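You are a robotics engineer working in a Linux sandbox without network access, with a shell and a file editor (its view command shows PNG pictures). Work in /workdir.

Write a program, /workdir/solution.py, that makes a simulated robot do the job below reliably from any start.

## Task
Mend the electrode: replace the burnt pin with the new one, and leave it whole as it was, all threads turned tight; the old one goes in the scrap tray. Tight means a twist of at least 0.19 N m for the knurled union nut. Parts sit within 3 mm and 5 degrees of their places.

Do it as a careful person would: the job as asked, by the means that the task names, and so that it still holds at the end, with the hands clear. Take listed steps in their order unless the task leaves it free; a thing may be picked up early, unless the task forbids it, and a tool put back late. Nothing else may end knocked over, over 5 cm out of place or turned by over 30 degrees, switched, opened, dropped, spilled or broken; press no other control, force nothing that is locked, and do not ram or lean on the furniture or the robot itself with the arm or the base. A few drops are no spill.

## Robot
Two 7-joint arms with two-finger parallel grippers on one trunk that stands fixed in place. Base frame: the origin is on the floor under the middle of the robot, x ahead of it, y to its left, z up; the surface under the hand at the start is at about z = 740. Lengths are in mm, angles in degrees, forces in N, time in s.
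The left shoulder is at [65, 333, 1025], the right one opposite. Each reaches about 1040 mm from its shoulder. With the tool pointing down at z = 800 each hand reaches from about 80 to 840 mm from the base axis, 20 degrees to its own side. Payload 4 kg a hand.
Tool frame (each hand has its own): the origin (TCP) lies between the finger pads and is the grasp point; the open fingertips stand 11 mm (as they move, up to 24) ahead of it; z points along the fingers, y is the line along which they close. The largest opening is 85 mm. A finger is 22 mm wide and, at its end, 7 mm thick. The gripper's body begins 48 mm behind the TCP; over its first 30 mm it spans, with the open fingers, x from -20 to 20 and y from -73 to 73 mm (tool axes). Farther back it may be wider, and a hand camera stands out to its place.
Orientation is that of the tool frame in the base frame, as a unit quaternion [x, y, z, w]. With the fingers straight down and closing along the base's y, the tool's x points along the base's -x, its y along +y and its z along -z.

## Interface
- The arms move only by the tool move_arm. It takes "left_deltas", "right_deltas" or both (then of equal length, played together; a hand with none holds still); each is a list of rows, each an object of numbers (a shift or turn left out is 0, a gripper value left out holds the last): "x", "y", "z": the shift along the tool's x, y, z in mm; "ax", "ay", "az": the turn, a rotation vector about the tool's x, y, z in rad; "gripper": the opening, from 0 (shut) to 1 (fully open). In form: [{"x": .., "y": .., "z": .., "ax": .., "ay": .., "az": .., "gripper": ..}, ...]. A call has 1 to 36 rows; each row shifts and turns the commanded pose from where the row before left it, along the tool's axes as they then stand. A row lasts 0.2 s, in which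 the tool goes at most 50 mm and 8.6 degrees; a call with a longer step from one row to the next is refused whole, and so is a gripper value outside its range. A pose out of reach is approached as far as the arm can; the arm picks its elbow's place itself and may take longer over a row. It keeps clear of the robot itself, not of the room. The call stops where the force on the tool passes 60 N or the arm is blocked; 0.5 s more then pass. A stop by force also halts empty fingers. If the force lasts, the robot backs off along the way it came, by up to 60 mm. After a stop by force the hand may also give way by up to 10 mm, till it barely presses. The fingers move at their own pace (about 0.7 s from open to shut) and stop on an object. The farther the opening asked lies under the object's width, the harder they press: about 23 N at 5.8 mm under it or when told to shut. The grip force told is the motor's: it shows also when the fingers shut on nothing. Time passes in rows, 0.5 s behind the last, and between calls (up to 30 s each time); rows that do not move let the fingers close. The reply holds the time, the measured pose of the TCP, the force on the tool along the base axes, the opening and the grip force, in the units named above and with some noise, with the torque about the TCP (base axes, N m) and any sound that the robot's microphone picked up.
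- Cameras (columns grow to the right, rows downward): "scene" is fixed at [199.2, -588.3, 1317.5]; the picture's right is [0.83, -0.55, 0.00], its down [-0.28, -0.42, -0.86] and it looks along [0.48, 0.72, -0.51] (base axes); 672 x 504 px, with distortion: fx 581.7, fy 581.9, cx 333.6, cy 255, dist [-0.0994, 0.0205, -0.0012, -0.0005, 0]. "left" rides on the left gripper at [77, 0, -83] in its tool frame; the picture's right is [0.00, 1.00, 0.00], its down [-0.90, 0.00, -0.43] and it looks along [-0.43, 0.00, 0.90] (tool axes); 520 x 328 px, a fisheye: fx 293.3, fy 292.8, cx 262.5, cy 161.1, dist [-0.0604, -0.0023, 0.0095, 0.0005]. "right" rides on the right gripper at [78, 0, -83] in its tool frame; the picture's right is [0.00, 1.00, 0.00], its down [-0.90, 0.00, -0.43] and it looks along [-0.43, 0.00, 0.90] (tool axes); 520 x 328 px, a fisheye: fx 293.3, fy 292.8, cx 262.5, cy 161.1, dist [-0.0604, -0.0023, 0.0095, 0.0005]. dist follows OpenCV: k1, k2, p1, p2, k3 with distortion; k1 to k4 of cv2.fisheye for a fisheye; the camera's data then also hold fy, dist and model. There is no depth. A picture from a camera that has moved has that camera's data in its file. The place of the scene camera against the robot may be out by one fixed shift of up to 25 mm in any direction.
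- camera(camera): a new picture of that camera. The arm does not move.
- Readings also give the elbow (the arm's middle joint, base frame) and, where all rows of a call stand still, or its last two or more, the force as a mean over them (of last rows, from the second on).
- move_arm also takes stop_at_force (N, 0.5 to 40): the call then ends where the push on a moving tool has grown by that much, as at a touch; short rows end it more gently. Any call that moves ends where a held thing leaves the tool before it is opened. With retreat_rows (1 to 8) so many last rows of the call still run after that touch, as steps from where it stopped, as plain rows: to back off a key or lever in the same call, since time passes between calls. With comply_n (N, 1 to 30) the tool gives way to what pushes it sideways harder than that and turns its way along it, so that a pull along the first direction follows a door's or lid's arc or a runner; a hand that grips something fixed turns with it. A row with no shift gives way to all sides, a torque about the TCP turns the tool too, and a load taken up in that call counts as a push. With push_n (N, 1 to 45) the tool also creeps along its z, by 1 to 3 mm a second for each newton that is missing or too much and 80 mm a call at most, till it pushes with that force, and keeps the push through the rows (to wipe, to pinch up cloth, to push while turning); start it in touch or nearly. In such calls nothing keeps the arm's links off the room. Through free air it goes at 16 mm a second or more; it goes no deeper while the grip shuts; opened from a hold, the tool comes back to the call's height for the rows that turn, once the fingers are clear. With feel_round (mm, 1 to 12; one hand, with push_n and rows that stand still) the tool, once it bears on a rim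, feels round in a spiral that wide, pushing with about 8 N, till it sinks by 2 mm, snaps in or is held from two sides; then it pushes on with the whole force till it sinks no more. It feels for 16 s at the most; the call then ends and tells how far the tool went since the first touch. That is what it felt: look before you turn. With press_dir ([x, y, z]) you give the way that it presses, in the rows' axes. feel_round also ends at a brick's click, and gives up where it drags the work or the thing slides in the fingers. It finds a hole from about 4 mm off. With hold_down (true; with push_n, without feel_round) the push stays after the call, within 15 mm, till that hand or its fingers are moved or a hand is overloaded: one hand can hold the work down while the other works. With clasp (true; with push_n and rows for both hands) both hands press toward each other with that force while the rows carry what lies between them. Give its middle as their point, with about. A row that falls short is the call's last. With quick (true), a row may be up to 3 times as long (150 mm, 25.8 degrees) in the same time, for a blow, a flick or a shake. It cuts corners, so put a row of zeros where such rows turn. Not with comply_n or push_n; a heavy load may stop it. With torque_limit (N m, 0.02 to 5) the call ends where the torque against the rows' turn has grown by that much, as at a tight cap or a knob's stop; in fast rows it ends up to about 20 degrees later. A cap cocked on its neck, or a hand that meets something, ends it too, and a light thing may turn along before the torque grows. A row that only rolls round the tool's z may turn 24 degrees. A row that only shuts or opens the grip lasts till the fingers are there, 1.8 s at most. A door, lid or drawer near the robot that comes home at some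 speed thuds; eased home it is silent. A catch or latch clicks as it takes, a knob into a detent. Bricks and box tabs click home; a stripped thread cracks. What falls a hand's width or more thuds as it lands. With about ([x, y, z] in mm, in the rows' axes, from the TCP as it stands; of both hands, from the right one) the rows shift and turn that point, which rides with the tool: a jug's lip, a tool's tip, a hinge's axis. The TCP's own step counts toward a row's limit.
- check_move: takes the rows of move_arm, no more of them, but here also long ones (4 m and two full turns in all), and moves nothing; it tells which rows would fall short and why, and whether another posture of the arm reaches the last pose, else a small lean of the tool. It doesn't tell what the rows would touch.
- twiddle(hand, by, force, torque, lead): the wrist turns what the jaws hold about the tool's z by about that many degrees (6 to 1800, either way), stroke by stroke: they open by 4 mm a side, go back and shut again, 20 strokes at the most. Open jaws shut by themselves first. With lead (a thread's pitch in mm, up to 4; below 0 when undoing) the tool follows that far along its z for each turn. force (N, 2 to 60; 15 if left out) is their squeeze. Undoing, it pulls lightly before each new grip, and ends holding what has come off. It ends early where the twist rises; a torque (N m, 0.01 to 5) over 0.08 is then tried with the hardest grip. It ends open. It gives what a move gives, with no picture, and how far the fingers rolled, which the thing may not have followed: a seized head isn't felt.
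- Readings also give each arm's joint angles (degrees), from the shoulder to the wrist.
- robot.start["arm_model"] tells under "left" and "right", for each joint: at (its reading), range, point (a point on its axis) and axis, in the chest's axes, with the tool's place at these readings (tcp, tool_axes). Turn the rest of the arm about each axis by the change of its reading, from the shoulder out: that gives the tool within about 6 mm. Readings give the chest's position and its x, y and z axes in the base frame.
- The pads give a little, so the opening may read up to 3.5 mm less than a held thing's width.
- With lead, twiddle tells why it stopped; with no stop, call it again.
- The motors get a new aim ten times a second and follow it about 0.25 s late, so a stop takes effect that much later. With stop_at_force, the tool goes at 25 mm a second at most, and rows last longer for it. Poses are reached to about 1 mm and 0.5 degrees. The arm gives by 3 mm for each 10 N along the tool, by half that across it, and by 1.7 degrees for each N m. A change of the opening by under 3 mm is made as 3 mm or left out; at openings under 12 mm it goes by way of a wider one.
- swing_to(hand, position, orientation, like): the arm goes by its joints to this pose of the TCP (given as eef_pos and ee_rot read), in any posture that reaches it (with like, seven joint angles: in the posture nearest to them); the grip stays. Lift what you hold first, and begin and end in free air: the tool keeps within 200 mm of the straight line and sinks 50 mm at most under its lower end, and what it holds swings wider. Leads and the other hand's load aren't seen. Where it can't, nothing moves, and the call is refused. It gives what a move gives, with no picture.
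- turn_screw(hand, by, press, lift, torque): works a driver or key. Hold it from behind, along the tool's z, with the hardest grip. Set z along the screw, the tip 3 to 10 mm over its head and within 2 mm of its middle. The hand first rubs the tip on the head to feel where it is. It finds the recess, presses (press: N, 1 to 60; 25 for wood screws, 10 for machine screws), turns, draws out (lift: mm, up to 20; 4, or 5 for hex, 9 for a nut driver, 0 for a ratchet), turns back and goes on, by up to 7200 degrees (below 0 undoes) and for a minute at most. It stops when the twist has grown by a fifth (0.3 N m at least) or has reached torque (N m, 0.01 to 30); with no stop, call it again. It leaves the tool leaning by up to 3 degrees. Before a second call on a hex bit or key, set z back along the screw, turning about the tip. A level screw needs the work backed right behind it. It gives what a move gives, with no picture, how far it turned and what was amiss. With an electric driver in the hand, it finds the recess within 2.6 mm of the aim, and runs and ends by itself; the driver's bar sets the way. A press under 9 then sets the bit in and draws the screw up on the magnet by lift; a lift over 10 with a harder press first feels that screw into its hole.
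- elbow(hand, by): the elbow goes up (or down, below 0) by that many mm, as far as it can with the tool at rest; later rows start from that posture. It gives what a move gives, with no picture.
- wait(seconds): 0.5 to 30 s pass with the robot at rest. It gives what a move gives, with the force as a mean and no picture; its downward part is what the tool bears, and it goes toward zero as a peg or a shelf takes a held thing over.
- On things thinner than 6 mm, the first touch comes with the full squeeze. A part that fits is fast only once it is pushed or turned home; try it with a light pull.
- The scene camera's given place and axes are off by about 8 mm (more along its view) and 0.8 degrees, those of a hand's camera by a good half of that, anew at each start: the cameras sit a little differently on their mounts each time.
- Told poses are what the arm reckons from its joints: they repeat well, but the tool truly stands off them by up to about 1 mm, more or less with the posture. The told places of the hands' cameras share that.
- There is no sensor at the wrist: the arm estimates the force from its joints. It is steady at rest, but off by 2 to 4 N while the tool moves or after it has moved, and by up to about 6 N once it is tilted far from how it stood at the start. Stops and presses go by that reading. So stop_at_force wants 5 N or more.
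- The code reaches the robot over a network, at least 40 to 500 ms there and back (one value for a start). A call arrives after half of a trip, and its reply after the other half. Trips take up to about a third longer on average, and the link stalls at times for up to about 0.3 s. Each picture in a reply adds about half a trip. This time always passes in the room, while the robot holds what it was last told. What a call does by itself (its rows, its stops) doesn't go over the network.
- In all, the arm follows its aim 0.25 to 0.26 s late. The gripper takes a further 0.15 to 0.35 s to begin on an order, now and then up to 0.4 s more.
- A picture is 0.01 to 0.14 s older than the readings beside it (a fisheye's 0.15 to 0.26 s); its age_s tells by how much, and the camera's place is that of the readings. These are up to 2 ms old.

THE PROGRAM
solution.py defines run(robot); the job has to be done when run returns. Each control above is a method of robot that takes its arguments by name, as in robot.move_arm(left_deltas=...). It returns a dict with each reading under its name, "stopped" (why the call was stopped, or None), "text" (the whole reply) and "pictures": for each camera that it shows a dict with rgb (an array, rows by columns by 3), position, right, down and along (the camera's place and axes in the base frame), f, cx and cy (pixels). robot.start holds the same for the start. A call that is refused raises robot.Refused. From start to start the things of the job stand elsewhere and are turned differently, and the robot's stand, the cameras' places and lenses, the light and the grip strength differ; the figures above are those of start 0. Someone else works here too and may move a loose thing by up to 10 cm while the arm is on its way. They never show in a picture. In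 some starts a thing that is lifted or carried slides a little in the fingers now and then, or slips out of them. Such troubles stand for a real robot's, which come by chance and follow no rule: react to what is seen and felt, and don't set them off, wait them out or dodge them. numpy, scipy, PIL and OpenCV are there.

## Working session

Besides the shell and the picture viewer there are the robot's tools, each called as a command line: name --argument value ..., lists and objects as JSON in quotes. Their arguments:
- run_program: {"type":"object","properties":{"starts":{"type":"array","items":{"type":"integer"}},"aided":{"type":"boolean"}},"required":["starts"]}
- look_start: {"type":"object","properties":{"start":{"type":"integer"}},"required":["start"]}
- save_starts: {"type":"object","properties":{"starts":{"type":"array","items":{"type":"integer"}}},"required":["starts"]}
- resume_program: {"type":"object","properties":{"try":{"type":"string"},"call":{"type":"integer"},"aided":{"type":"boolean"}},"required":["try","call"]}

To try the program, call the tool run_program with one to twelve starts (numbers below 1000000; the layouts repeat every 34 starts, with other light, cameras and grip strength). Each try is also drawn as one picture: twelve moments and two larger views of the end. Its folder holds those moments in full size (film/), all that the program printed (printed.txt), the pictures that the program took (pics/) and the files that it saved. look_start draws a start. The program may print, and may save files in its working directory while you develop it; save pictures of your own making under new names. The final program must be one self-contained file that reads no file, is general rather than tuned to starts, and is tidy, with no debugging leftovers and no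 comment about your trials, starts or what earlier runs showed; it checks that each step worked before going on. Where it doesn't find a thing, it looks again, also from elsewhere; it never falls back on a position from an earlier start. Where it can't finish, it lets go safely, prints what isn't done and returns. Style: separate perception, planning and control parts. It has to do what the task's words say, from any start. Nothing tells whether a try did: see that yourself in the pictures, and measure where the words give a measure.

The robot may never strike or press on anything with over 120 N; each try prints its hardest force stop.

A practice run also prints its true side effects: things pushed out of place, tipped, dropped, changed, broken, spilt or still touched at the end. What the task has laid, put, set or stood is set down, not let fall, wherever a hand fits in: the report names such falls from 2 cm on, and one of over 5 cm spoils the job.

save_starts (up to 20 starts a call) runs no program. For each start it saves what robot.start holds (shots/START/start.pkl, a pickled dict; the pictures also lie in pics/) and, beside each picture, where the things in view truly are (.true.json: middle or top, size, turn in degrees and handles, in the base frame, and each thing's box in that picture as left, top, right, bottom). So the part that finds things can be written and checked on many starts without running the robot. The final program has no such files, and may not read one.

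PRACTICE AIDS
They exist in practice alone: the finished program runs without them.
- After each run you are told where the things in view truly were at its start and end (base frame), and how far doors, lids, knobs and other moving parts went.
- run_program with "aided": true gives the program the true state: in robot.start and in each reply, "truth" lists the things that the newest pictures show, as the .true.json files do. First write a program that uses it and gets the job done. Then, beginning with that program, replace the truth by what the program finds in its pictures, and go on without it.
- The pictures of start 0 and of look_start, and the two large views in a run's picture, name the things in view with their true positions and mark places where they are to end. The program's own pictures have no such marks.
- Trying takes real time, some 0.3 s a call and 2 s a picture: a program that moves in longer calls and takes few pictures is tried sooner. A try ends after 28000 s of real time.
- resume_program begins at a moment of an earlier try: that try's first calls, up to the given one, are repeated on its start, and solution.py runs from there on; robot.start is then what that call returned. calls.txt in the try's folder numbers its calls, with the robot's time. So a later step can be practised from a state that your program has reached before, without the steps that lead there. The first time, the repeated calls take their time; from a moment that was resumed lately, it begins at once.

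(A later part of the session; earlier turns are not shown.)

```bash
cd /workdir; ls; ls dev runs; cat dev/s1_geometry.py
```

```text
dev
pics
runs
shots
solution.py
start0
dev:
base.py
cams006.pkl
e1.py
e2.py
e3.py
e4.py
e5.py
e6.py
geom.py
mount006.pkl
p0.py
s1_geometry.py
s2_perception.py
s3_parts.py
s4_planning.py
t1.py
t2.py
t3.py
util.py

runs:
003_start0
004_start0
005_start0
006_start0
007_start0
008_start0
"""Mends a nut weld electrode: the burnt pin comes out and the new one goes in.

The file has five parts: geometry, perception, planning, control and the job itself.
Lengths are in mm and angles in degrees, in the base frame unless said otherwise.
"""
from collections import namedtuple

import cv2
import numpy as np
from scipy.spatial.transform import Rotation


class Trouble(Exception):
    """A step did not work out; the message says which."""


# =============================================================================
# Geometry: the parts and the hand
# =============================================================================

UP = np.array([0.0, 0.0, 1.0])
BENCH = 740.0


def unit(v):
    v = np.asarray(v, float)
    return v / (np.linalg.norm(v, axis=-1, keepdims=True) + 1e-12)


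def rotation(degrees):
    """The matrix of a rotation vector given in degrees."""
    return Rotation.from_rotvec(np.asarray(degrees, float), degrees=True).as_matrix()


def angle_between(a, b):
    return float(np.degrees(np.arccos(np.clip(unit(a) @ unit(b), -1, 1))))


def least_turn(a, b):
    """The smallest rotation that takes direction a to direction b."""
    return rotation(unit(np.cross(a, b)) * angle_between(a, b))


def wrapped(degrees):
    return (degrees + 180.0) % 360.0 - 180.0


def level(degrees):
    """The horizontal unit vector with this heading."""
    return np.array([np.cos(np.radians(degrees)), np.sin(np.radians(degrees)), 0.0])


def heading(v):
    return float(np.degrees(np.arctan2(v[1], v[0])))


def apart(a, b):
    """The distance between two places, seen from above."""
    return float(np.hypot(a[0] - b[0], a[1] - b[1]))


def at_height(place, z):
    return np.array([place[0], place[1], z], float)


class Pose(namedtuple("Pose", "position frame")):
    """A pose of a tool; the columns of frame are its axes."""

    def moved(self, shift):
        return Pose(self.position + shift, self.frame)

    def raised(self, by):
        return self.moved(by * UP)


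def tool_frame(camera_side, lean=0.0):
    """Fingers down, the camera toward the heading camera_side. A lean above 0 lowers the camera."""
    x = level(camera_side)
    y = np.cross(-UP, x)
    return rotation(-lean * y) @ np.column_stack([x, y, -UP])


def fingertip(opening):
    """How far the fingertips stand ahead of the TCP: they swing forward as they shut."""
    return float(np.sqrt(57.0 ** 2 - (opening / 2 - 5.0) ** 2) - 32.2)


class Shape:
    """A turned part: its section as (radius, height), the rims that show as edges, and
    the flanks (radius, height, radius, height) that form its outline."""
    CELL = 0.2

    def __init__(self, section, rims, flanks):
        self.section, self.rims, self.flanks = np.array(section, float), rims, flanks
        self.radius, self.height = self.section.max(axis=0)
        grid = np.zeros((int(self.height / self.CELL) + 8, int(self.radius / self.CELL) + 8), np.uint8)
        cv2.fillPoly(grid, [np.round(self.section / self.CELL + [0, 3]).astype(np.int32)], 1)
        self.core = cv2.erode(grid, np.ones((3, 3), np.uint8)).astype(bool)


class Body(namedtuple("Body", "shape foot axis")):
    """A shape in space: the middle of its lower face, and its axis."""

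    @property
    def middle(self):
        return self.along(self.shape.height / 2)

    @property
    def tilt(self):
        return angle_between(self.axis, UP)

    @property
    def heights(self):
        """Its lowest and its highest z."""
        r, z = self.shape.section.T
        centres, spread = self.foot[2] + z * self.axis[2], r * np.hypot(*self.axis[:2])
        return float((centres - spread).min()), float((centres + spread).max())

    def along(self, height):
        return self.foot + self.axis * height

    def moved(self, shift):
        return self._replace(foot=self.foot + shift)

    def turned(self, degrees, pivot):
        turn = rotation(degrees)
        return Body(self.shape, pivot + turn @ (self.foot - pivot), turn @ self.axis)

    def into(self, pose):
        """This body in the frame of the pose."""
        return Body(self.shape, (self.foot - pose.position) @ pose.frame, self.axis @ pose.frame)

    def out_of(self, pose):
        """This body, given in the frame of the pose, in the base frame."""
        return Body(self.shape, pose.position + pose.frame @ self.foot, pose.frame @ self.axis)

    def contains(self, points):
        offset = points - self.foot
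        z = offset @ self.axis
        r = np.sqrt(np.maximum((offset * offset).sum(-1) - z * z, 0))
        core = self.shape.core
        row = np.clip(np.round(z / Shape.CELL + 3), 0, core.shape[0] - 1).astype(int)
        col = np.clip(np.round(r / Shape.CELL), 0, core.shape[1] - 1).astype(int)
        return core[row, col]

    def surface(self, marks, eye):
        """Points for marks (radius, height, radians round the axis from the side facing eye)."""
        side = unit(np.cross(self.axis, eye - self.foot))
        front = np.cross(side, self.axis)
        r, z, phi = marks.T[:, :, None]
        return self.foot + z * self.axis + r * (np.cos(phi) * front + np.sin(phi) * side)

    def edge_marks(self, eye, spacing):
        """Marks on the rims and on the outline seen from eye, and for each a neighbour along its edge."""
        marks, steps = [], []
        for r, z in self.shape.rims:
            count = max(4, int(2 * np.pi * r / spacing))
            marks += [(r, z, phi) for phi in np.linspace(-np.pi, np.pi, count, endpoint=False)]
            steps += [(0, 0, 0.01)] * count
        rise = (eye - self.foot) @ self.axis
        reach = np.linalg.norm(np.cross(eye - self.foot, self.axis)) + 1e-6
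        for r0, z0, r1, z1 in self.shape.flanks:
            slope = (r1 - r0) / (z1 - z0)
            cosine = (r0 + slope * (rise - z0)) / reach
            if abs(cosine) < 0.95:
                count = max(1, int((z1 - z0) * reach / np.hypot(reach, rise) / spacing))
                for z in z0 + (np.arange(count) + 0.5) * (z1 - z0) / count:
                    marks += [(r0 + slope * (z - z0), z, s * np.arccos(cosine)) for s in (-1, 1)]
                    steps += [(0.1 * slope, 0.1, 0)] * 2
        return np.array(marks), np.array(marks) + steps


HOLDER = Shape([(0, 0), (19.4, 0), (19.4, 48), (12.5, 48), (12.5, 34), (0, 34)],
               [(19.6, 48), (12.5, 48), (19.4, 0)], [(19.4, 1, 19.4, 36)])
HOLDER_SEAT = 42.0
PIN = Shape([(0, 0), (12, 0), (12, 26), (5, 26), (5, 54), (3.8, 60), (1.5, 64), (0, 64)],
            [(12, 0), (12, 26), (1.5, 64)], [(12, 0, 12, 26), (5, 27, 5, 54), (5, 54, 3.8, 60)])

# seat: height of its foot over the bench in the electrode; width: where it is gripped;
# hold: height of the fingertips over its foot when it is gripped upright.
Part = namedtuple("Part", "name shape colour seat width hold")
OLD_PIN = Part("burnt pin", PIN, "dark", 76.0, 10.0, 29.0)
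NEW_PIN = Part("new pin", PIN, "white", 76.0, 10.0, 29.0)
SLEEVE = Part("sleeve", Shape([(5.7, 0), (12, 0), (12, 14), (5.7, 14)],
                              [(12, 0), (5.7, 0), (12, 14), (5.7, 14)], [(12, 0, 12, 14)]),
              "green", 102.0, 24.0, 3.0)
HEAD = Part("copper head",
            Shape([(12.6, 0), (19.3, 0), (19.3, 4.4), (16, 4.4), (15.8, 36), (6.2, 36), (6.2, 27), (12.6, 27)],
                  [(19.3, 0), (12.6, 0), (19.2, 4.4), (15.8, 36), (6.2, 36)], [(16, 5, 16, 35)]),
            "copper", 90.0, 32.0, 10.0)
NUT = Part("union nut", Shape([(20.3, 0), (25.8, 0), (25.8, 18), (17.1, 18), (17.1, 13), (20.3, 13)],
                              [(25.8, 0), (20.3, 0), (25.8, 18), (17.1, 18)], [(26, 2, 26, 16)]),
           "brass", 82.0, 52.0, 3.5)
PITCH = 1.5
THREAD = 6.0
TRAY_SIZE = (160.0, 130.0, 30.0)
TRAY_FLOOR = 4.0


def seated(part, site):
    """The part in its place in the electrode, whose axis meets the bench at site."""
    return Body(part.shape, site + part.seat * UP, UP)


def electrode(site, stack):
    """The bodies of the holder and of the parts on it."""
    return [Body(HOLDER, site + HOLDER_SEAT * UP, UP)] + [seated(part, site) for part in stack]
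```

```bash
cd /workdir; cat dev/s2_perception.py
```

```text
# =============================================================================
# Perception
# =============================================================================

NO_MOUNT_ERROR = np.zeros(6)


class Camera:
    """A hand's fisheye camera, corrected by mount: a shift and a turn in its own axes."""

    def __init__(self, data, mount):
        axes = Rotation.from_matrix(np.column_stack([data["right"], data["down"], data["along"]])).as_matrix()
        self.eye = np.asarray(data["position"], float) + axes @ mount[:3]
        self.axes = axes @ rotation(mount[3:])
        self.focus = np.array([data["f"], data["fy"]])
        self.centre = np.array([data["cx"], data["cy"]])
        self.dist = np.append(np.asarray(data["dist"], float)[3::-1], 1.0)

    def project(self, points):
        local = (points - self.eye) @ self.axes
        off_axis = np.hypot(local[..., 0], local[..., 1]) + 1e-9
        angle = np.arctan2(off_axis, local[..., 2])
        bent = angle * np.polyval(self.dist, np.minimum(angle, 1.3) ** 2)
        return local[..., :2] * (bent / off_axis)[..., None] * self.focus + self.centre

    def on_plane(self, pixels, z):
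        """Where the rays of these pixels meet the height z."""
        flat = (np.asarray(pixels, float) - self.centre) / self.focus
        bent = angle = np.linalg.norm(flat, axis=-1, keepdims=True) + 1e-9
        for _ in range(8):
            angle = bent / np.polyval(self.dist, angle ** 2)
        rays = np.concatenate([flat * np.sin(angle) / bent, np.cos(angle)], axis=-1) @ self.axes.T
        return self.eye + rays * (z - self.eye[2]) / np.minimum(rays[..., 2:], -1e-3)

    def pixel_size(self, point):
        """How many mm a pixel spans at this point."""
        return float(np.linalg.norm(point - self.eye) / self.focus[0])


def lookup(image, pixels):
    """The image's values at the nearest pixels."""
    cols = np.clip(np.round(pixels[..., 0]).astype(int), 0, image.shape[1] - 1)
    rows = np.clip(np.round(pixels[..., 1]).astype(int), 0, image.shape[0] - 1)
    return image[rows, cols]


def blobs(mask):
    """The pixels (column, row) of each connected patch, largest first."""
    count, labels = cv2.connectedComponents(mask.astype(np.uint8))
    patches = [np.argwhere(labels == k)[:, ::-1] for k in range(1, count)]
    return sorted(patches, key=len, reverse=True)


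def opened(mask, size):
    kernel = cv2.getStructuringElement(cv2.MORPH_ELLIPSE, (size, size))
    return cv2.morphologyEx(mask.astype(np.uint8), cv2.MORPH_OPEN, kernel).astype(bool)


class Picture:
    """A hand camera's picture, with the pose and the opening of the hand that took it."""

    def __init__(self, data, mount, pose, opening):
        self.data, self.pose, self.opening = data, pose, opening
        self.camera = Camera(data, mount)
        rgb = self._balanced(np.asarray(data["rgb"], np.float32))
        self.tone = cv2.GaussianBlur(np.log(rgb + 25), (0, 0), 0.6)
        self.slopes = [cv2.Sobel(self.tone, -1, 1, 0) / 8, cv2.Sobel(self.tone, -1, 0, 1) / 8]
        self.hue, self.saturation, self.value = cv2.split(
            cv2.cvtColor(cv2.GaussianBlur(rgb, (0, 0), 0.9), cv2.COLOR_RGB2HSV))

    @staticmethod
    def _balanced(rgb):
        """The picture scaled so that the grey bench, which fills most of it, is a neutral 120."""
        pixels = rgb[::4, ::4].reshape(-1, 3)
        high, low = pixels.max(axis=1), pixels.min(axis=1)
        greyish = (high - low < 0.3 * high) & (high > 0.5 * np.percentile(high, 70))
        return rgb * (120 / np.maximum(np.median(pixels[greyish] if greyish.any() else pixels, axis=0), 10))

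    def coloured(self, colour):
        """The mask of a colour; white and dark are judged against the surroundings."""
        if colour in ("white", "dark"):
            around = cv2.medianBlur(np.clip(self.value / 2, 1, 255).astype(np.uint8), 61) * 2.0
            if colour == "white":
                return (self.saturation < 0.25) & (self.value > 1.16 * np.minimum(around, 150))
            return (self.saturation < 0.45) & (self.value < 0.62 * around)
        hue, width, least = {"red": (358, 11, 0.42), "copper": (21, 11, 0.35), "brass": (46, 14, 0.33),
                             "green": (145, 35, 0.25), "blue": (217, 25, 0.4)}[colour]
        return (abs(wrapped(self.hue - hue)) < width) & (self.saturation > least) & (self.value > 25)

    def bare_bench(self):
        """The mask of the largest smooth grey area."""
        smooth = cv2.GaussianBlur(self.tone, (0, 0), 1.1)
        slope = np.sqrt((cv2.Sobel(smooth, -1, 1, 0) ** 2 + cv2.Sobel(smooth, -1, 0, 1) ** 2).mean(axis=2)) / 8
        plain = opened((slope < 0.022) & (self.saturation < 0.22) & (self.value > 40), 5)
        mask = np.zeros(plain.shape, bool)
        for patch in blobs(plain)[:1]:
            mask[patch[:, 1], patch[:, 0]] = True
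        return mask

    def shows(self, points, margin=3):
        """Which points lie in the picture and are not behind the fingers."""
        pixels = self.camera.project(points)
        size = np.array(self.value.shape[::-1])
        inside = ((pixels >= margin) & (pixels < size - margin)).all(axis=-1)
        eye = (self.camera.eye - self.pose.position) @ self.pose.frame
        rays = (points - self.camera.eye) @ self.pose.frame
        half, tip = self.opening / 2, fingertip(self.opening)
        for x in (19.0, 12.0, 6.0, 0.0, -6.0, -12.0):
            share = (x - eye[0]) / np.minimum(rays[..., 0], -1e-6)
            y, back = abs(eye[1] + share * rays[..., 1]) - half, tip - eye[2] - share * rays[..., 2]
            pad = (abs(x) <= 12) & (back > -2) & (y > -1) & (y < 13 + 0.3 * back)
            links = (back > 32) & (y > -1 - (back - 32) * max(half - 6, 0) / 45) & (y < 42)
            inside &= ~((share < 1) & (pad | links))
        return inside

    def edge_strength(self, pixels, normals):
        """From 0 to 1: how clearly an edge with this normal runs through each pixel."""
        dx, dy = lookup(self.slopes[0], pixels), lookup(self.slopes[1], pixels)
        nx, ny = normals[..., :1], normals[..., 1:]
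        across = np.linalg.norm(dx * nx + dy * ny, axis=-1)
        along = np.linalg.norm(dx * ny - dy * nx, axis=-1)
        clear = np.maximum(across - along, 0)
        return clear / (clear + 0.06)

    def best_shift(self, pixels, normals, reach):
        """The shift, of up to reach pixels, that lays these edge points best on the picture's edges."""
        steps = np.arange(-int(reach), int(reach) + 1)
        shifts = np.stack(np.meshgrid(steps, steps), axis=-1).reshape(-1, 2)
        few = slice(None, None, 1 + len(pixels) // 150)
        return shifts[self.edge_strength(pixels[few] + shifts[:, None], normals[few]).mean(axis=1).argmax()]

    def nearest_edges(self, pixels, normals, reach):
        """For each point, how far along its normal the likeliest edge lies, and a weight."""
        steps = np.arange(-reach - 1, reach + 1.01, 0.25)
        lines = pixels[:, None] + steps[:, None] * normals[:, None]
        sideways = (normals[:, ::-1] * [1, -1])[:, None]
        profile = np.mean([cv2.remap(self.tone, (lines + k * sideways).astype(np.float32), None, cv2.INTER_CUBIC,
                                     borderMode=cv2.BORDER_REPLICATE) for k in (-1, 0, 1)], axis=0)
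        slope = np.linalg.norm(profile[:, 4:] - profile[:, :-4], axis=-1)
        before, here, after, steps = slope[:, :-2], slope[:, 1:-1], slope[:, 2:], steps[3:-3]
        merit = np.where((here >= before) & (here > after), here * np.exp(-0.5 * (steps / reach) ** 2), 0)
        best = np.arange(len(pixels)), merit.argmax(axis=1)
        between = 0.125 * (before - after)[best] / np.minimum((before - 2 * here + after)[best], -1e-6)
        return steps[best[1]] + np.clip(between, -0.2, 0.2), np.minimum(merit[best] / 0.12, 1)


# One picture of a model: the bodies that are fitted, and others that may hide them.
Sight = namedtuple("Sight", "picture camera bodies others")
Edges = namedtuple("Edges", "marks pixels normals")


def visible_edges(sight):
    """The edge points of each of the sight's bodies that the picture should show."""
    camera, result = sight.camera, []
    for body in sight.bodies:
        marks, neighbours = body.edge_marks(camera.eye, 3 * camera.pixel_size(body.middle))
        points = body.surface(marks, camera.eye)
        toward_eye = points[:, None] + unit(camera.eye - points)[:, None] * np.r_[1:30:1.0, 30:130:3.0][:, None]
        seen = sight.picture.shows(points)
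        for other in sight.bodies + sight.others:
            seen &= ~other.contains(toward_eye).any(axis=1)
        pixels = camera.project(points[seen])
        tangents = unit(camera.project(body.surface(neighbours[seen], camera.eye)) - pixels)
        result.append(Edges(marks[seen], pixels, tangents[:, ::-1] * [1, -1]))
    return result


def edge_support(sight):
    """From 0 to 1: how well the picture's edges bear the sight's bodies out."""
    edges = visible_edges(sight)
    pixels, normals = np.vstack([e.pixels for e in edges]), np.vstack([e.normals for e in edges])
    near = [sight.picture.edge_strength(pixels + k * normals, normals) for k in (-0.6, 0, 0.6)]
    return float(np.max(near, axis=0).sum() / (len(pixels) + 8))


def fit(model, spread, search=0.0):
    """The parameters that lay model(parameters), a list of sights, on the edges in their pictures.

    They start from zero and are held to it by spread; search is how many mm the start may be off."""
    spread = np.asarray(spread, float)
    parameters = np.zeros(len(spread))
    for reach in ([None] if search else []) + [3.5, 2.5, 2.0, 1.5]:
        marks, targets, normals, weights = [], [], [], []
        for sight in model(parameters):
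            edges = visible_edges(sight)
            pixels, across = np.vstack([e.pixels for e in edges]), np.vstack([e.normals for e in edges])
            marks.append([e.marks for e in edges])
            if not len(pixels):
                continue
            if reach is None:
                far = min(max(search / sight.camera.pixel_size(sight.bodies[-1].middle), 3), 30)
                offsets, weight = across @ sight.picture.best_shift(pixels, across, far), np.ones(len(pixels))
            else:
                offsets, weight = sight.picture.nearest_edges(pixels, across, reach)
            targets.append(pixels + offsets[:, None] * across)
            normals.append(across)
            weights.append(weight)
        if not targets:
            break
        targets, normals, weights = np.vstack(targets), np.vstack(normals), np.concatenate(weights)

        def misfit(p):
            pixels = [sight.camera.project(body.surface(m, sight.camera.eye))
                      for sight, sight_marks in zip(model(p), marks) for body, m in zip(sight.bodies, sight_marks)]
            return ((np.vstack(pixels) - targets) * normals).sum(axis=1)

        error = misfit(parameters)
        slopes = np.column_stack([(misfit(parameters + 0.01 * e) - error) / 0.01 for e in np.eye(len(spread))])
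        step = np.zeros(len(spread))
        for scale in (4.0, 2.0, 1.0, 0.7, 0.7, 0.7):
            weight = weights / (1 + ((error + slopes @ step) / (scale if reach else 3.0)) ** 2) / 4
            step = -np.linalg.solve(slopes.T @ (slopes * weight[:, None]) + np.diag(spread ** -2),
                                    slopes.T @ (weight * error) + parameters / spread ** 2)
        parameters = parameters + step
    return parameters


def silhouette(picture, body):
    """The mask of the pixels that the body covers."""
    mask = np.zeros(picture.value.shape, np.uint8)
    ring = np.linspace(0, 2 * np.pi, 24, endpoint=False)
    section = body.shape.section
    for lower, upper in zip(section, np.roll(section, -1, axis=0)):
        if upper[1] > lower[1]:
            marks = np.array([(r, z, phi) for r, z in (lower, upper) for phi in ring])
            pixels = picture.camera.project(body.surface(marks, picture.camera.eye))
            cv2.fillConvexPoly(mask, cv2.convexHull(np.round(pixels * 8).astype(np.int32)), 1, shift=3)
    return mask.astype(bool)


def colour_share(picture, body, colour, others=()):
    """How much of the body's visible area has the colour."""
    area = silhouette(picture, body)
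    for other in others:
        area &= ~silhouette(picture, other)
    return float((picture.coloured(colour) & area).sum() / (area.sum() + 1))


def find_electrode(pictures, stack):
    """Where the whole electrode's axis meets the bench, roughly, or None."""
    best, best_merit = None, 0.0
    for picture in pictures:
        metal = opened(picture.coloured("brass") | picture.coloured("copper"), 3)
        for patch in blobs(metal):
            place = picture.camera.on_plane(patch.mean(axis=0), BENCH + 90)
            area = len(patch) * picture.camera.pixel_size(place) ** 2
            if not (1200 < area < 7000 and np.hypot(*place[:2]) < 1000):
                continue
            start = at_height(place, BENCH)

            def model(p, start=start, picture=picture):
                return [Sight(picture, picture.camera, electrode(start + [p[0], p[1], 0], stack), [])]

            shift = fit(model, [20, 20], search=18)
            site = start + [shift[0], shift[1], 0]
            nut, head = seated(NUT, site), seated(HEAD, site)
            colours = colour_share(picture, nut, "brass", [head]), colour_share(picture, head, "copper", [nut])
            merit = edge_support(model(shift)[0]) * np.mean(colours)
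            if min(colours) > 0.2 and merit > max(best_merit, 0.2):
                best, best_merit = site, merit
    return best


def calibrate(pictures, site, stack):
    """The camera's mount error and the electrode's site, from close pictures taken from several sides."""
    def model(p):
        return [Sight(picture, Camera(picture.data, p[:6]), electrode(site + p[6:], stack), []) for picture in pictures]

    found = fit(model, [3, 3, 4, 0.4, 0.4, 0.4, 15, 15, 1.0], search=16)
    return found[:6], site + found[6:], min(edge_support(sight) for sight in model(found))


Tray = namedtuple("Tray", "middle heading")


def find_tray(picture):
    """The scrap tray, if the picture shows all of it."""
    camera, (length, width, height) = picture.camera, TRAY_SIZE
    red = cv2.morphologyEx(picture.coloured("red").astype(np.uint8), cv2.MORPH_CLOSE, np.ones((5, 5), np.uint8))
    for patch in blobs(opened(red, 3))[:4]:
        outline = camera.on_plane(cv2.convexHull(patch.astype(np.int32))[:, 0], BENCH + height / 2)
        middle, sides, turn = cv2.minAreaRect(outline[:, :2].astype(np.float32))
        if -15 < max(sides) - length < 40 and -15 < min(sides) - width < 40:
            return Tray(at_height(middle, BENCH), turn if sides[0] > sides[1] else turn + 90)
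    return None
```

```bash
cd /workdir; cat dev/s3_parts.py; cat dev/s4_planning.py
```

```text
def rest_poses(shape, place):
    """The ways in which a shape can rest with its middle over place, on a support at place's height."""
    poses = [Body(shape, place, UP)]
    if shape in (HEAD.shape, NUT.shape):
        poses.append(Body(shape, place + shape.height * UP, -UP))
    for turn in range(0, 180 if shape is SLEEVE.shape else 360, 15):
        body = Body(shape, np.zeros(3), unit(level(turn) - (0.105 if shape is HEAD.shape else 0) * UP))
        poses.append(body.moved(at_height(place - body.middle, place[2] - body.heights[0])))
    return poses


def likeness(picture, part, body, others):
    """From 0 to 1: how much the picture looks like the part being there."""
    share = colour_share(picture, body, part.colour, others) / (0.25 if part.colour == "white" else 0.6)
    return edge_support(Sight(picture, picture.camera, [body], others)) * min(share, 1.0)


def refine_loose(pictures, body, others, search, rise=0.3, tip=0.2):
    """The body fitted to the pictures; its height may change by about rise and its tilt by about tip."""
    def placed(p):
        return body.turned(p[3:], body.middle).moved(p[:3])

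    def model(p):
        return [Sight(picture, picture.camera, [placed(p)], others) for picture in pictures]

    return placed(fit(model, [10, 10, rise, tip, tip, 10], search))


def find_part(picture, part, others, allowed):
    """The likeliest loose body of the part in the picture and its likeness, or (None, 0).

    others are bodies known to be there, and allowed tells where a loose part can be."""
    camera, shape = picture.camera, part.shape
    mask = picture.coloured(part.colour)
    for other in others:
        mask &= ~silhouette(picture, other)
    mask = cv2.morphologyEx(mask.astype(np.uint8), cv2.MORPH_CLOSE, np.ones((3, 3), np.uint8))
    best, best_likeness = None, 0.0
    for patch in blobs(mask)[:40]:
        place = camera.on_plane(patch.mean(axis=0), BENCH + shape.height / 2)
        pixel = camera.pixel_size(place)
        extent = 2 * np.linalg.norm(patch - patch.mean(axis=0), axis=1).max() * pixel
        if not (len(patch) * pixel ** 2 > shape.radius ** 2 and extent < 1.6 * np.hypot(2 * shape.radius, shape.height)
                and allowed(place) and picture.shows(place)):
            continue
        guesses = []
        for body in rest_poses(shape, at_height(place, BENCH)):
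            body = body.moved(camera.on_plane(patch.mean(axis=0), body.middle[2]) - body.middle)
            edges = visible_edges(Sight(picture, camera, [body], others))[0]
            if len(edges.pixels) > 8:
                shift = picture.best_shift(edges.pixels, edges.normals, min(16 / pixel, 24))
                merit = picture.edge_strength(edges.pixels + shift, edges.normals).mean()
                middle = camera.on_plane(camera.project(body.middle) + shift, body.middle[2])
                guesses.append((merit + 0.05 * (body.tilt < 5), body.moved(middle - body.middle)))
        for _, guess in sorted(guesses, key=lambda g: -g[0])[:4]:
            body = refine_loose([picture], guess, others, search=0)
            merit = likeness(picture, part, body, others) * silhouette(picture, body)[patch[:, 1], patch[:, 0]].mean()
            if merit > best_likeness:
                best, best_likeness = body, merit
    return best, best_likeness


def find_on_electrode(picture, part, expected, others):
    """The part's body near the expected one on the electrode, and its likeness."""
    results = []
    for rise in (0, 6, 12):
        def placed(p, rise=rise):
            return expected.turned([p[3], p[4], 0], expected.foot).moved(p[:3] + rise * UP)

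        body = placed(fit(lambda p: [Sight(picture, picture.camera, [placed(p)], others)], [0.6, 0.6, 3, 0.7, 0.7]))
        results.append((body, edge_support(Sight(picture, picture.camera, [body], others)) - 0.002 * rise))
    body = max(results, key=lambda result: result[1])[0]
    return body, likeness(picture, part, body, hidden_by(picture, body, others))


def hidden_by(picture, body, others):
    """Those of others that are nearer to the camera than the body."""
    distance = np.linalg.norm(body.middle - picture.camera.eye)
    return [other for other in others if np.linalg.norm(other.middle - picture.camera.eye) < distance]


def find_in_hand(picture, held):
    """The held body (in the tool frame) as the picture shows it, and its edge support.

    Between the pads it can only slide along them and swivel about their closing line."""
    pivot = np.array([0.0, 0.0, fingertip(picture.opening) - 10])

    def slid(body, p):
        return body.turned([p[3], p[4], 0], pivot).moved(p[:3])

    def sight(body):
        return Sight(picture, picture.camera, [body.out_of(picture.pose)], [])

    unmoved = slid(held, fit(lambda p: [sight(slid(held, p))], [0.25, 0.25, 0.1, 0.1, 0.1]))
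    best = unmoved, edge_support(sight(unmoved))
    needed = best[1] + 0.04
    for drop, swivel in [(0, 0), (5, 0), (10, 0), (2, -12), (2, 12), (4, -25), (4, 25)]:
        guess = slid(held, [0, 0, drop, 0, swivel])
        body = slid(guess, fit(lambda p: [sight(slid(guess, p))], [2, 0.3, 3, 0.3, 6], search=5))
        support = edge_support(sight(body))
        if support > max(needed, best[1]):
            best = body, support
    return best


class BenchMap:
    """Which cells of the bench were seen to be bare."""
    CELL = 5.0

    def __init__(self):
        x, y = np.meshgrid(np.arange(300, 1200, self.CELL), np.arange(-750, 750, self.CELL), indexing="ij")
        self.points = np.stack([x, y, np.full_like(x, BENCH)], axis=-1)
        self.bare = np.zeros(x.shape, bool)

    def add(self, picture):
        """Marks what the picture shows to be bare."""
        self.bare |= picture.shows(self.points) & lookup(picture.bare_bench(), picture.camera.project(self.points))

    def renew(self, picture, place, radius, held):
        """Takes the cells round place from a picture in which the held body may hide some."""
        pixels = picture.camera.project(self.points)
        hidden = ~opened(~silhouette(picture, held), 3)
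        hidden = cv2.dilate((hidden | (picture.value < 40)).astype(np.uint8), np.ones((25, 25), np.uint8)) > 0
        near = np.linalg.norm(self.points[..., :2] - place[:2], axis=-1) < radius
        fresh = near & picture.shows(self.points, margin=8) & ~lookup(hidden, pixels)
        self.bare[fresh] = lookup(picture.bare_bench(), pixels)[fresh]

    def room(self):
        """For each cell, the distance to the nearest one that is not bare; specks don't count."""
        taken = np.pad(opened(~self.bare, 2), 1, constant_values=True)
        return cv2.distanceTransform((~taken).astype(np.uint8), cv2.DIST_L2, 5)[1:-1, 1:-1] * self.CELL

    def back_edge(self, beyond):
        """For each column of cells, the x past beyond where the leaflet or the wall begins."""
        taken = opened(~self.bare & (self.points[..., 0] > beyond), 17)
        taken[-1] = True
        return self.points[taken.argmax(axis=0), 0, 0]


# =============================================================================
# Planning
# =============================================================================

WRIST = 310.0
ARM_SPAN = (290.0, 724.0)
WRIST_ROLL = 160.0
TRAVEL_MARGIN = 10.0
BACKDROP_SLOPE = 2.2
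BACKDROP_HEIGHT = 275.0

# What the planner needs to know of an arm; roll_sense is the change of its last joint per degree of yaw.
ArmState = namedtuple("ArmState", "shoulder pose roll roll_sense")
# A way to do a step: go to hover, from where the hand works down to low.
Option = namedtuple("Option", "cost hover low")


class World:
    """What is known of the bench. Obstacles are upright posts: x, y, radius and top."""

    def __init__(self):
        self.map = BenchMap()
        self.site = None
        self.stack = [OLD_PIN, SLEEVE, HEAD, NUT]
        self.loose = {}
        self.tray = None
        self.back_edge = None

    def bodies(self, without=None):
        """The electrode and the loose parts where they were last seen."""
        on_holder = electrode(self.site, [part for part in self.stack if part is not without])
        return on_holder + [body for part, body in self.loose.items() if part is not without]

    def top(self):
        """The height of the electrode's highest point."""
        return max(body.heights[1] for body in electrode(self.site, self.stack))

    def on_bench(self, place):
        """Whether a place is on the open bench, before the leaflet and the wall."""
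        columns = abs(self.map.points[0, :, 1] - place[1]) < 8
        return bool(columns.any() and 300 < place[0] < self.back_edge[columns].max() + 25)

    def in_tray(self, place):
        offset = place - self.tray.middle
        return bool(abs(offset @ level(self.tray.heading)) < TRAY_SIZE[0] / 2
                    and abs(offset @ level(self.tray.heading + 90)) < TRAY_SIZE[1] / 2)

    def posts(self, without=None, stack=True):
        """All obstacles, but for the part named and, if stack is false, the electrode's own parts."""
        if self.site is None:
            return np.array([[0.0, 0.0, 0.0, 0.0]])
        posts = [(*self.site[:2], 44, BENCH + 66), (*self.site[:2], 62, BENCH + 12)]
        for body in self.bodies(without)[0 if stack else 1 + len([p for p in self.stack if p is not without]):]:
            for height in np.linspace(0.5, body.shape.height - 0.5, 7):
                radius, centre = body.shape.radius_at(height), body.along(height)
                posts.append((*centre[:2], radius, centre[2] + radius * np.hypot(*body.axis[:2]) + 1))
        if self.tray is not None:
            length, width, height = TRAY_SIZE
            rim = [(a * length / 2, b * width / 2) for s in np.linspace(-1, 1, 21) for t in (-1, 1)
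                   for a, b in ((s, t), (t, s))]
            posts += [(*(self.tray.middle + a * level(self.tray.heading) + b * level(self.tray.heading + 90))[:2],
                       5, BENCH + height) for a, b in rim]
        for y, front in zip(self.map.points[0, ::3, 1], self.back_edge[::3]):
            posts += [(front + depth, y, 9, BENCH + min(25 + BACKDROP_SLOPE * depth, BACKDROP_HEIGHT))
                      for depth in range(5, 200, 15) if np.hypot(front + depth, y) < 1150]
        return np.array(posts, float)

    def parking_spots(self, arm):
        """Bare places on the bench that the arm reaches straight from above, the best first."""
        points, room = self.map.points[::4, ::4].reshape(-1, 3), self.map.room()[::4, ::4].ravel()
        for body in self.loose.values():
            room = np.minimum(room, np.linalg.norm(points[:, :2] - body.middle[:2], axis=1) - body.shape.radius)
        if self.tray is not None:
            room = np.minimum(room, np.linalg.norm(points - self.tray.middle, axis=1) - 100)
        from_site = np.linalg.norm(points[:, :2] - self.site[:2], axis=1)
        from_shoulder = np.linalg.norm(points[:, :2] - arm.shoulder[:2], axis=1)
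        cost = from_site - 1.5 * np.minimum(room, 95) + 2 * np.maximum(points[:, 0] - self.site[0] + 30, 0)
        usable = (room > 55) & (from_site > 130) & (from_site < 330) & (from_shoulder > 420) & (from_shoulder < 670)
        return points[usable][np.argsort(cost[usable])]


def hand_balls(opening, held=None):
    """Balls (x, y, z, radius in the tool frame) that fill the hand and what it holds."""
    half, tip = opening / 2, fingertip(opening)
    balls = [(0, 0, -100, 45), (0, 0, -150, 48), (0, 0, -210, 48), (0, 0, -270, 48), (0, 0, -320, 52),
             (80, 0, -88, 29), (68, 0, -165, 42), (-48, 0, -108, 24)]
    for side in (-1, 1):
        balls += [(x, side * (half + 3.5), tip - 4, 4) for x in (-7, 0, 7)]
        balls += [(x, side * (half + 6), tip - back, 7) for x in (-5, 5) for back in (15, 27)]
        balls += [(0, side * (half + 14), tip - 45, 18), (0, side * (half / 2 + 32), -60, 22)]
    if held is not None:
        marks = np.array([(r, z, phi) for r, z in held.shape.rims for phi in np.arange(12) * np.pi / 6])
        balls += [(*point, 1) for point in held.surface(marks, np.array([300.0, 900.0, 0.0]))]
    return np.array(balls, float)


def clearance(poses, balls, posts):
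    """The least gap between the balls, at any of the poses, and the posts."""
    least = np.inf
    for pose in poses:
        centres = pose.position + balls[:, :3] @ pose.frame.T
        near = posts[np.linalg.norm(posts[:, :2] - pose.position[:2], axis=1) < 330]
        sideways = np.linalg.norm(centres[:, None, :2] - near[:, :2], axis=-1) - near[:, 2]
        gaps = np.hypot(np.maximum(sideways, 0), np.maximum(centres[:, 2:] - near[:, 3], 0)) - balls[:, 3:]
        least = min(least, gaps.min(initial=np.inf))
    return float(least)


def headroom(pose, balls):
    """The least gap between the balls and the bench."""
    return float((pose.position[2] + balls[:, :3] @ pose.frame[2] - balls[:, 3]).min() - BENCH)


def wrist_of(pose):
    return pose.position - WRIST * pose.frame[:, 2]


def in_reach(arm, pose):
    """Whether the wrist is within the arm's span, and bent neither too far nor through its straight position."""
    span = wrist_of(pose) - arm.shoulder
    distance = np.linalg.norm(span)
    if not ARM_SPAN[0] < distance < ARM_SPAN[1]:
        return False
    upper, fore = 421.0, 314.0
    dip = np.degrees(np.arccos((distance ** 2 + fore ** 2 - upper ** 2) / (2 * distance * fore)))
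    forearm = rotation(dip * unit(np.cross(UP, span))) @ unit(span)
    return 22 < angle_between(forearm, pose.frame[:, 2]) < 112


def yaw_to(arm, goal):
    """The turn about the vertical to goal that leaves the last joint nearest its middle, and where it leaves it."""
    yaw = heading(goal.frame[:, 1]) - heading(arm.pose.frame[:, 1])
    swing = wrapped(heading(wrist_of(goal) - arm.shoulder) - heading(wrist_of(arm.pose) - arm.shoulder))
    roll = wrapped(arm.roll + arm.roll_sense * (yaw - swing))
    return (roll - arm.roll) * arm.roll_sense + swing, roll


def steps_between(start, goal, yaw=None, step=35.0):
    """Poses, one for each row, on the straight way to goal, turning by yaw about the vertical."""
    if yaw is None:
        yaw = wrapped(heading(goal.frame[:, 1]) - heading(start.frame[:, 1]))
    rest = Rotation.from_matrix(rotation(-yaw * UP) @ goal.frame @ start.frame.T).as_rotvec(degrees=True)
    shift = goal.position - start.position
    count = int(max(np.linalg.norm(shift) / step, (abs(yaw) + np.linalg.norm(rest)) / 8.0)) + 1
    return [Pose(start.position + s * shift, rotation(s * yaw * UP) @ rotation(s * rest) @ start.frame)
            for s in np.arange(1, count + 1) / count]


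def route(arm, goal, balls, posts):
    """Poses that lead to goal clear of the posts, straight or over them, or None."""
    yaw, start = yaw_to(arm, goal)[0], arm.pose
    margin = min(TRAVEL_MARGIN, clearance([start], balls, posts) - 0.5, clearance([goal], balls, posts) - 0.5)
    higher = max(start.position[2], goal.position[2])
    for height in [None] + [higher + rise for rise in range(0, 200, 25)]:
        if height is None:
            legs = [(start, goal, yaw)]
        else:
            above = [pose.raised(height - pose.position[2]) for pose in (start, goal)]
            legs = [(start, above[0], 0.0), (above[0], above[1], yaw), (above[1], goal, 0.0)]
        legs = [leg for leg in legs if leg[2] == yaw or abs(leg[0].position[2] - leg[1].position[2]) > 1]
        fine = [pose for leg in legs for pose in steps_between(*leg, step=12.0)]
        if all(in_reach(arm, pose) for pose in fine[2::2]) and clearance(fine, balls, posts) >= margin:
            return [pose for leg in legs for pose in steps_between(*leg)]
    return None


def workable(arm, options, balls, posts, work_posts):
    """Those options that the arm reaches with room to spare, the best first.

    Below the hover pose only the bare hand counts, and only against work_posts."""
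    rated, hand = [], balls[:len(hand_balls(0))]
    for option in options:
        roll = abs(yaw_to(arm, option.hover)[1])
        if roll < WRIST_ROLL and in_reach(arm, option.hover) and in_reach(arm, option.low):
            room = clearance(steps_between(option.hover, option.low, step=20.0), hand, work_posts)
            if min(room, clearance([option.hover], balls, posts) - 3) > 1 and headroom(option.low, hand) > 1:
                rated.append((option.cost + (roll / 90) ** 2 + max(20 - room, 0) / 5, len(rated), option))
    return [option for _, _, option in sorted(rated)]


def camera_sides(arm, place):
    """Headings for the camera's side of the hand, all round."""
    return heading(place - arm.shoulder) + np.arange(0, 360, 20)


def look_options(arm, place, distance, leans=(0, -15, -30)):
    """Poses that have place this far ahead of the TCP."""
    options = []
    for lean in leans:
        for side in camera_sides(arm, place):
            frame = tool_frame(side, lean)
            pose = Pose(place - distance * frame[:, 2], frame)
            options.append(Option(leans.index(lean) * 2.0, pose, pose))
    return options


def grip_width(part, body):
    """How wide the part is where it is gripped: upside down, its widest rim is uppermost."""
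    return 2 * part.shape.radius if body.tilt > 135 else part.width


def open_width(part, body):
    """How far the fingers open to go round the part."""
    return min(max(grip_width(part, body), 2 * part.shape.radius - 8) + 18, 85)


def grip_pose(part, body, frame, lean_after=0.0):
    """The pose, with this frame, whose pads hold the body and keep off its support.

    lean_after is how far the tool will lean when the body is set down upright."""
    corner = FINGER_WIDTH / 2 * abs(frame[2, 0])
    if body.tilt < 45:
        tips = body.along(part.hold + corner)
    elif body.tilt > 135:
        tips = body.along(min(12.0, part.shape.height - 3.5 - corner))
        tips = tips + 0 * UP
    else:
        height = part.hold + FINGER_WIDTH / 2 * np.sin(np.radians(lean_after))
        tips = body.along(height if lean_after else max(part.hold + 12, part.shape.height / 2) if part.shape.height > 20
                          else part.shape.height / 2)
        tips = at_height(tips, max(tips[2] - 9, body.heights[0] + 2.5 + corner))
    return Pose(tips - fingertip(grip_width(part, body)) * frame[:, 2], frame)


def grip_option(part, body, frame, cost, above, lean_after=0.0):
    """Gripping the body from a hover pose with the fingertips over the height above."""
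    low = grip_pose(part, body, frame, lean_after)
    tips = low.position[2] + fingertip(0) * frame[2, 2] - FINGER_WIDTH / 2 * abs(frame[2, 0])
    return Option(cost, low.raised(max(above + 14 - tips, 50)), low)


def upright_grips(arm, part, body, lean, above):
    return [grip_option(part, body, tool_frame(side, lean), 0.0, above) for side in camera_sides(arm, body.foot)]


def set_down_options(arm, held, foot, axis, above):
    """Bringing the held body's foot to foot, from a hover pose with the whole body over the height above.

    With an axis the body points that way, without one it stands upright at any heading."""
    options = []
    for side in camera_sides(arm, foot):
        for frame in frames_holding(held, UP if axis is None else axis, side):
            low = Pose(foot - frame @ held.foot, frame)
            options.append(Option(0.0, low.raised(max(above + 14 - held.out_of(low).heights[0], 25)), low))
    return options
```

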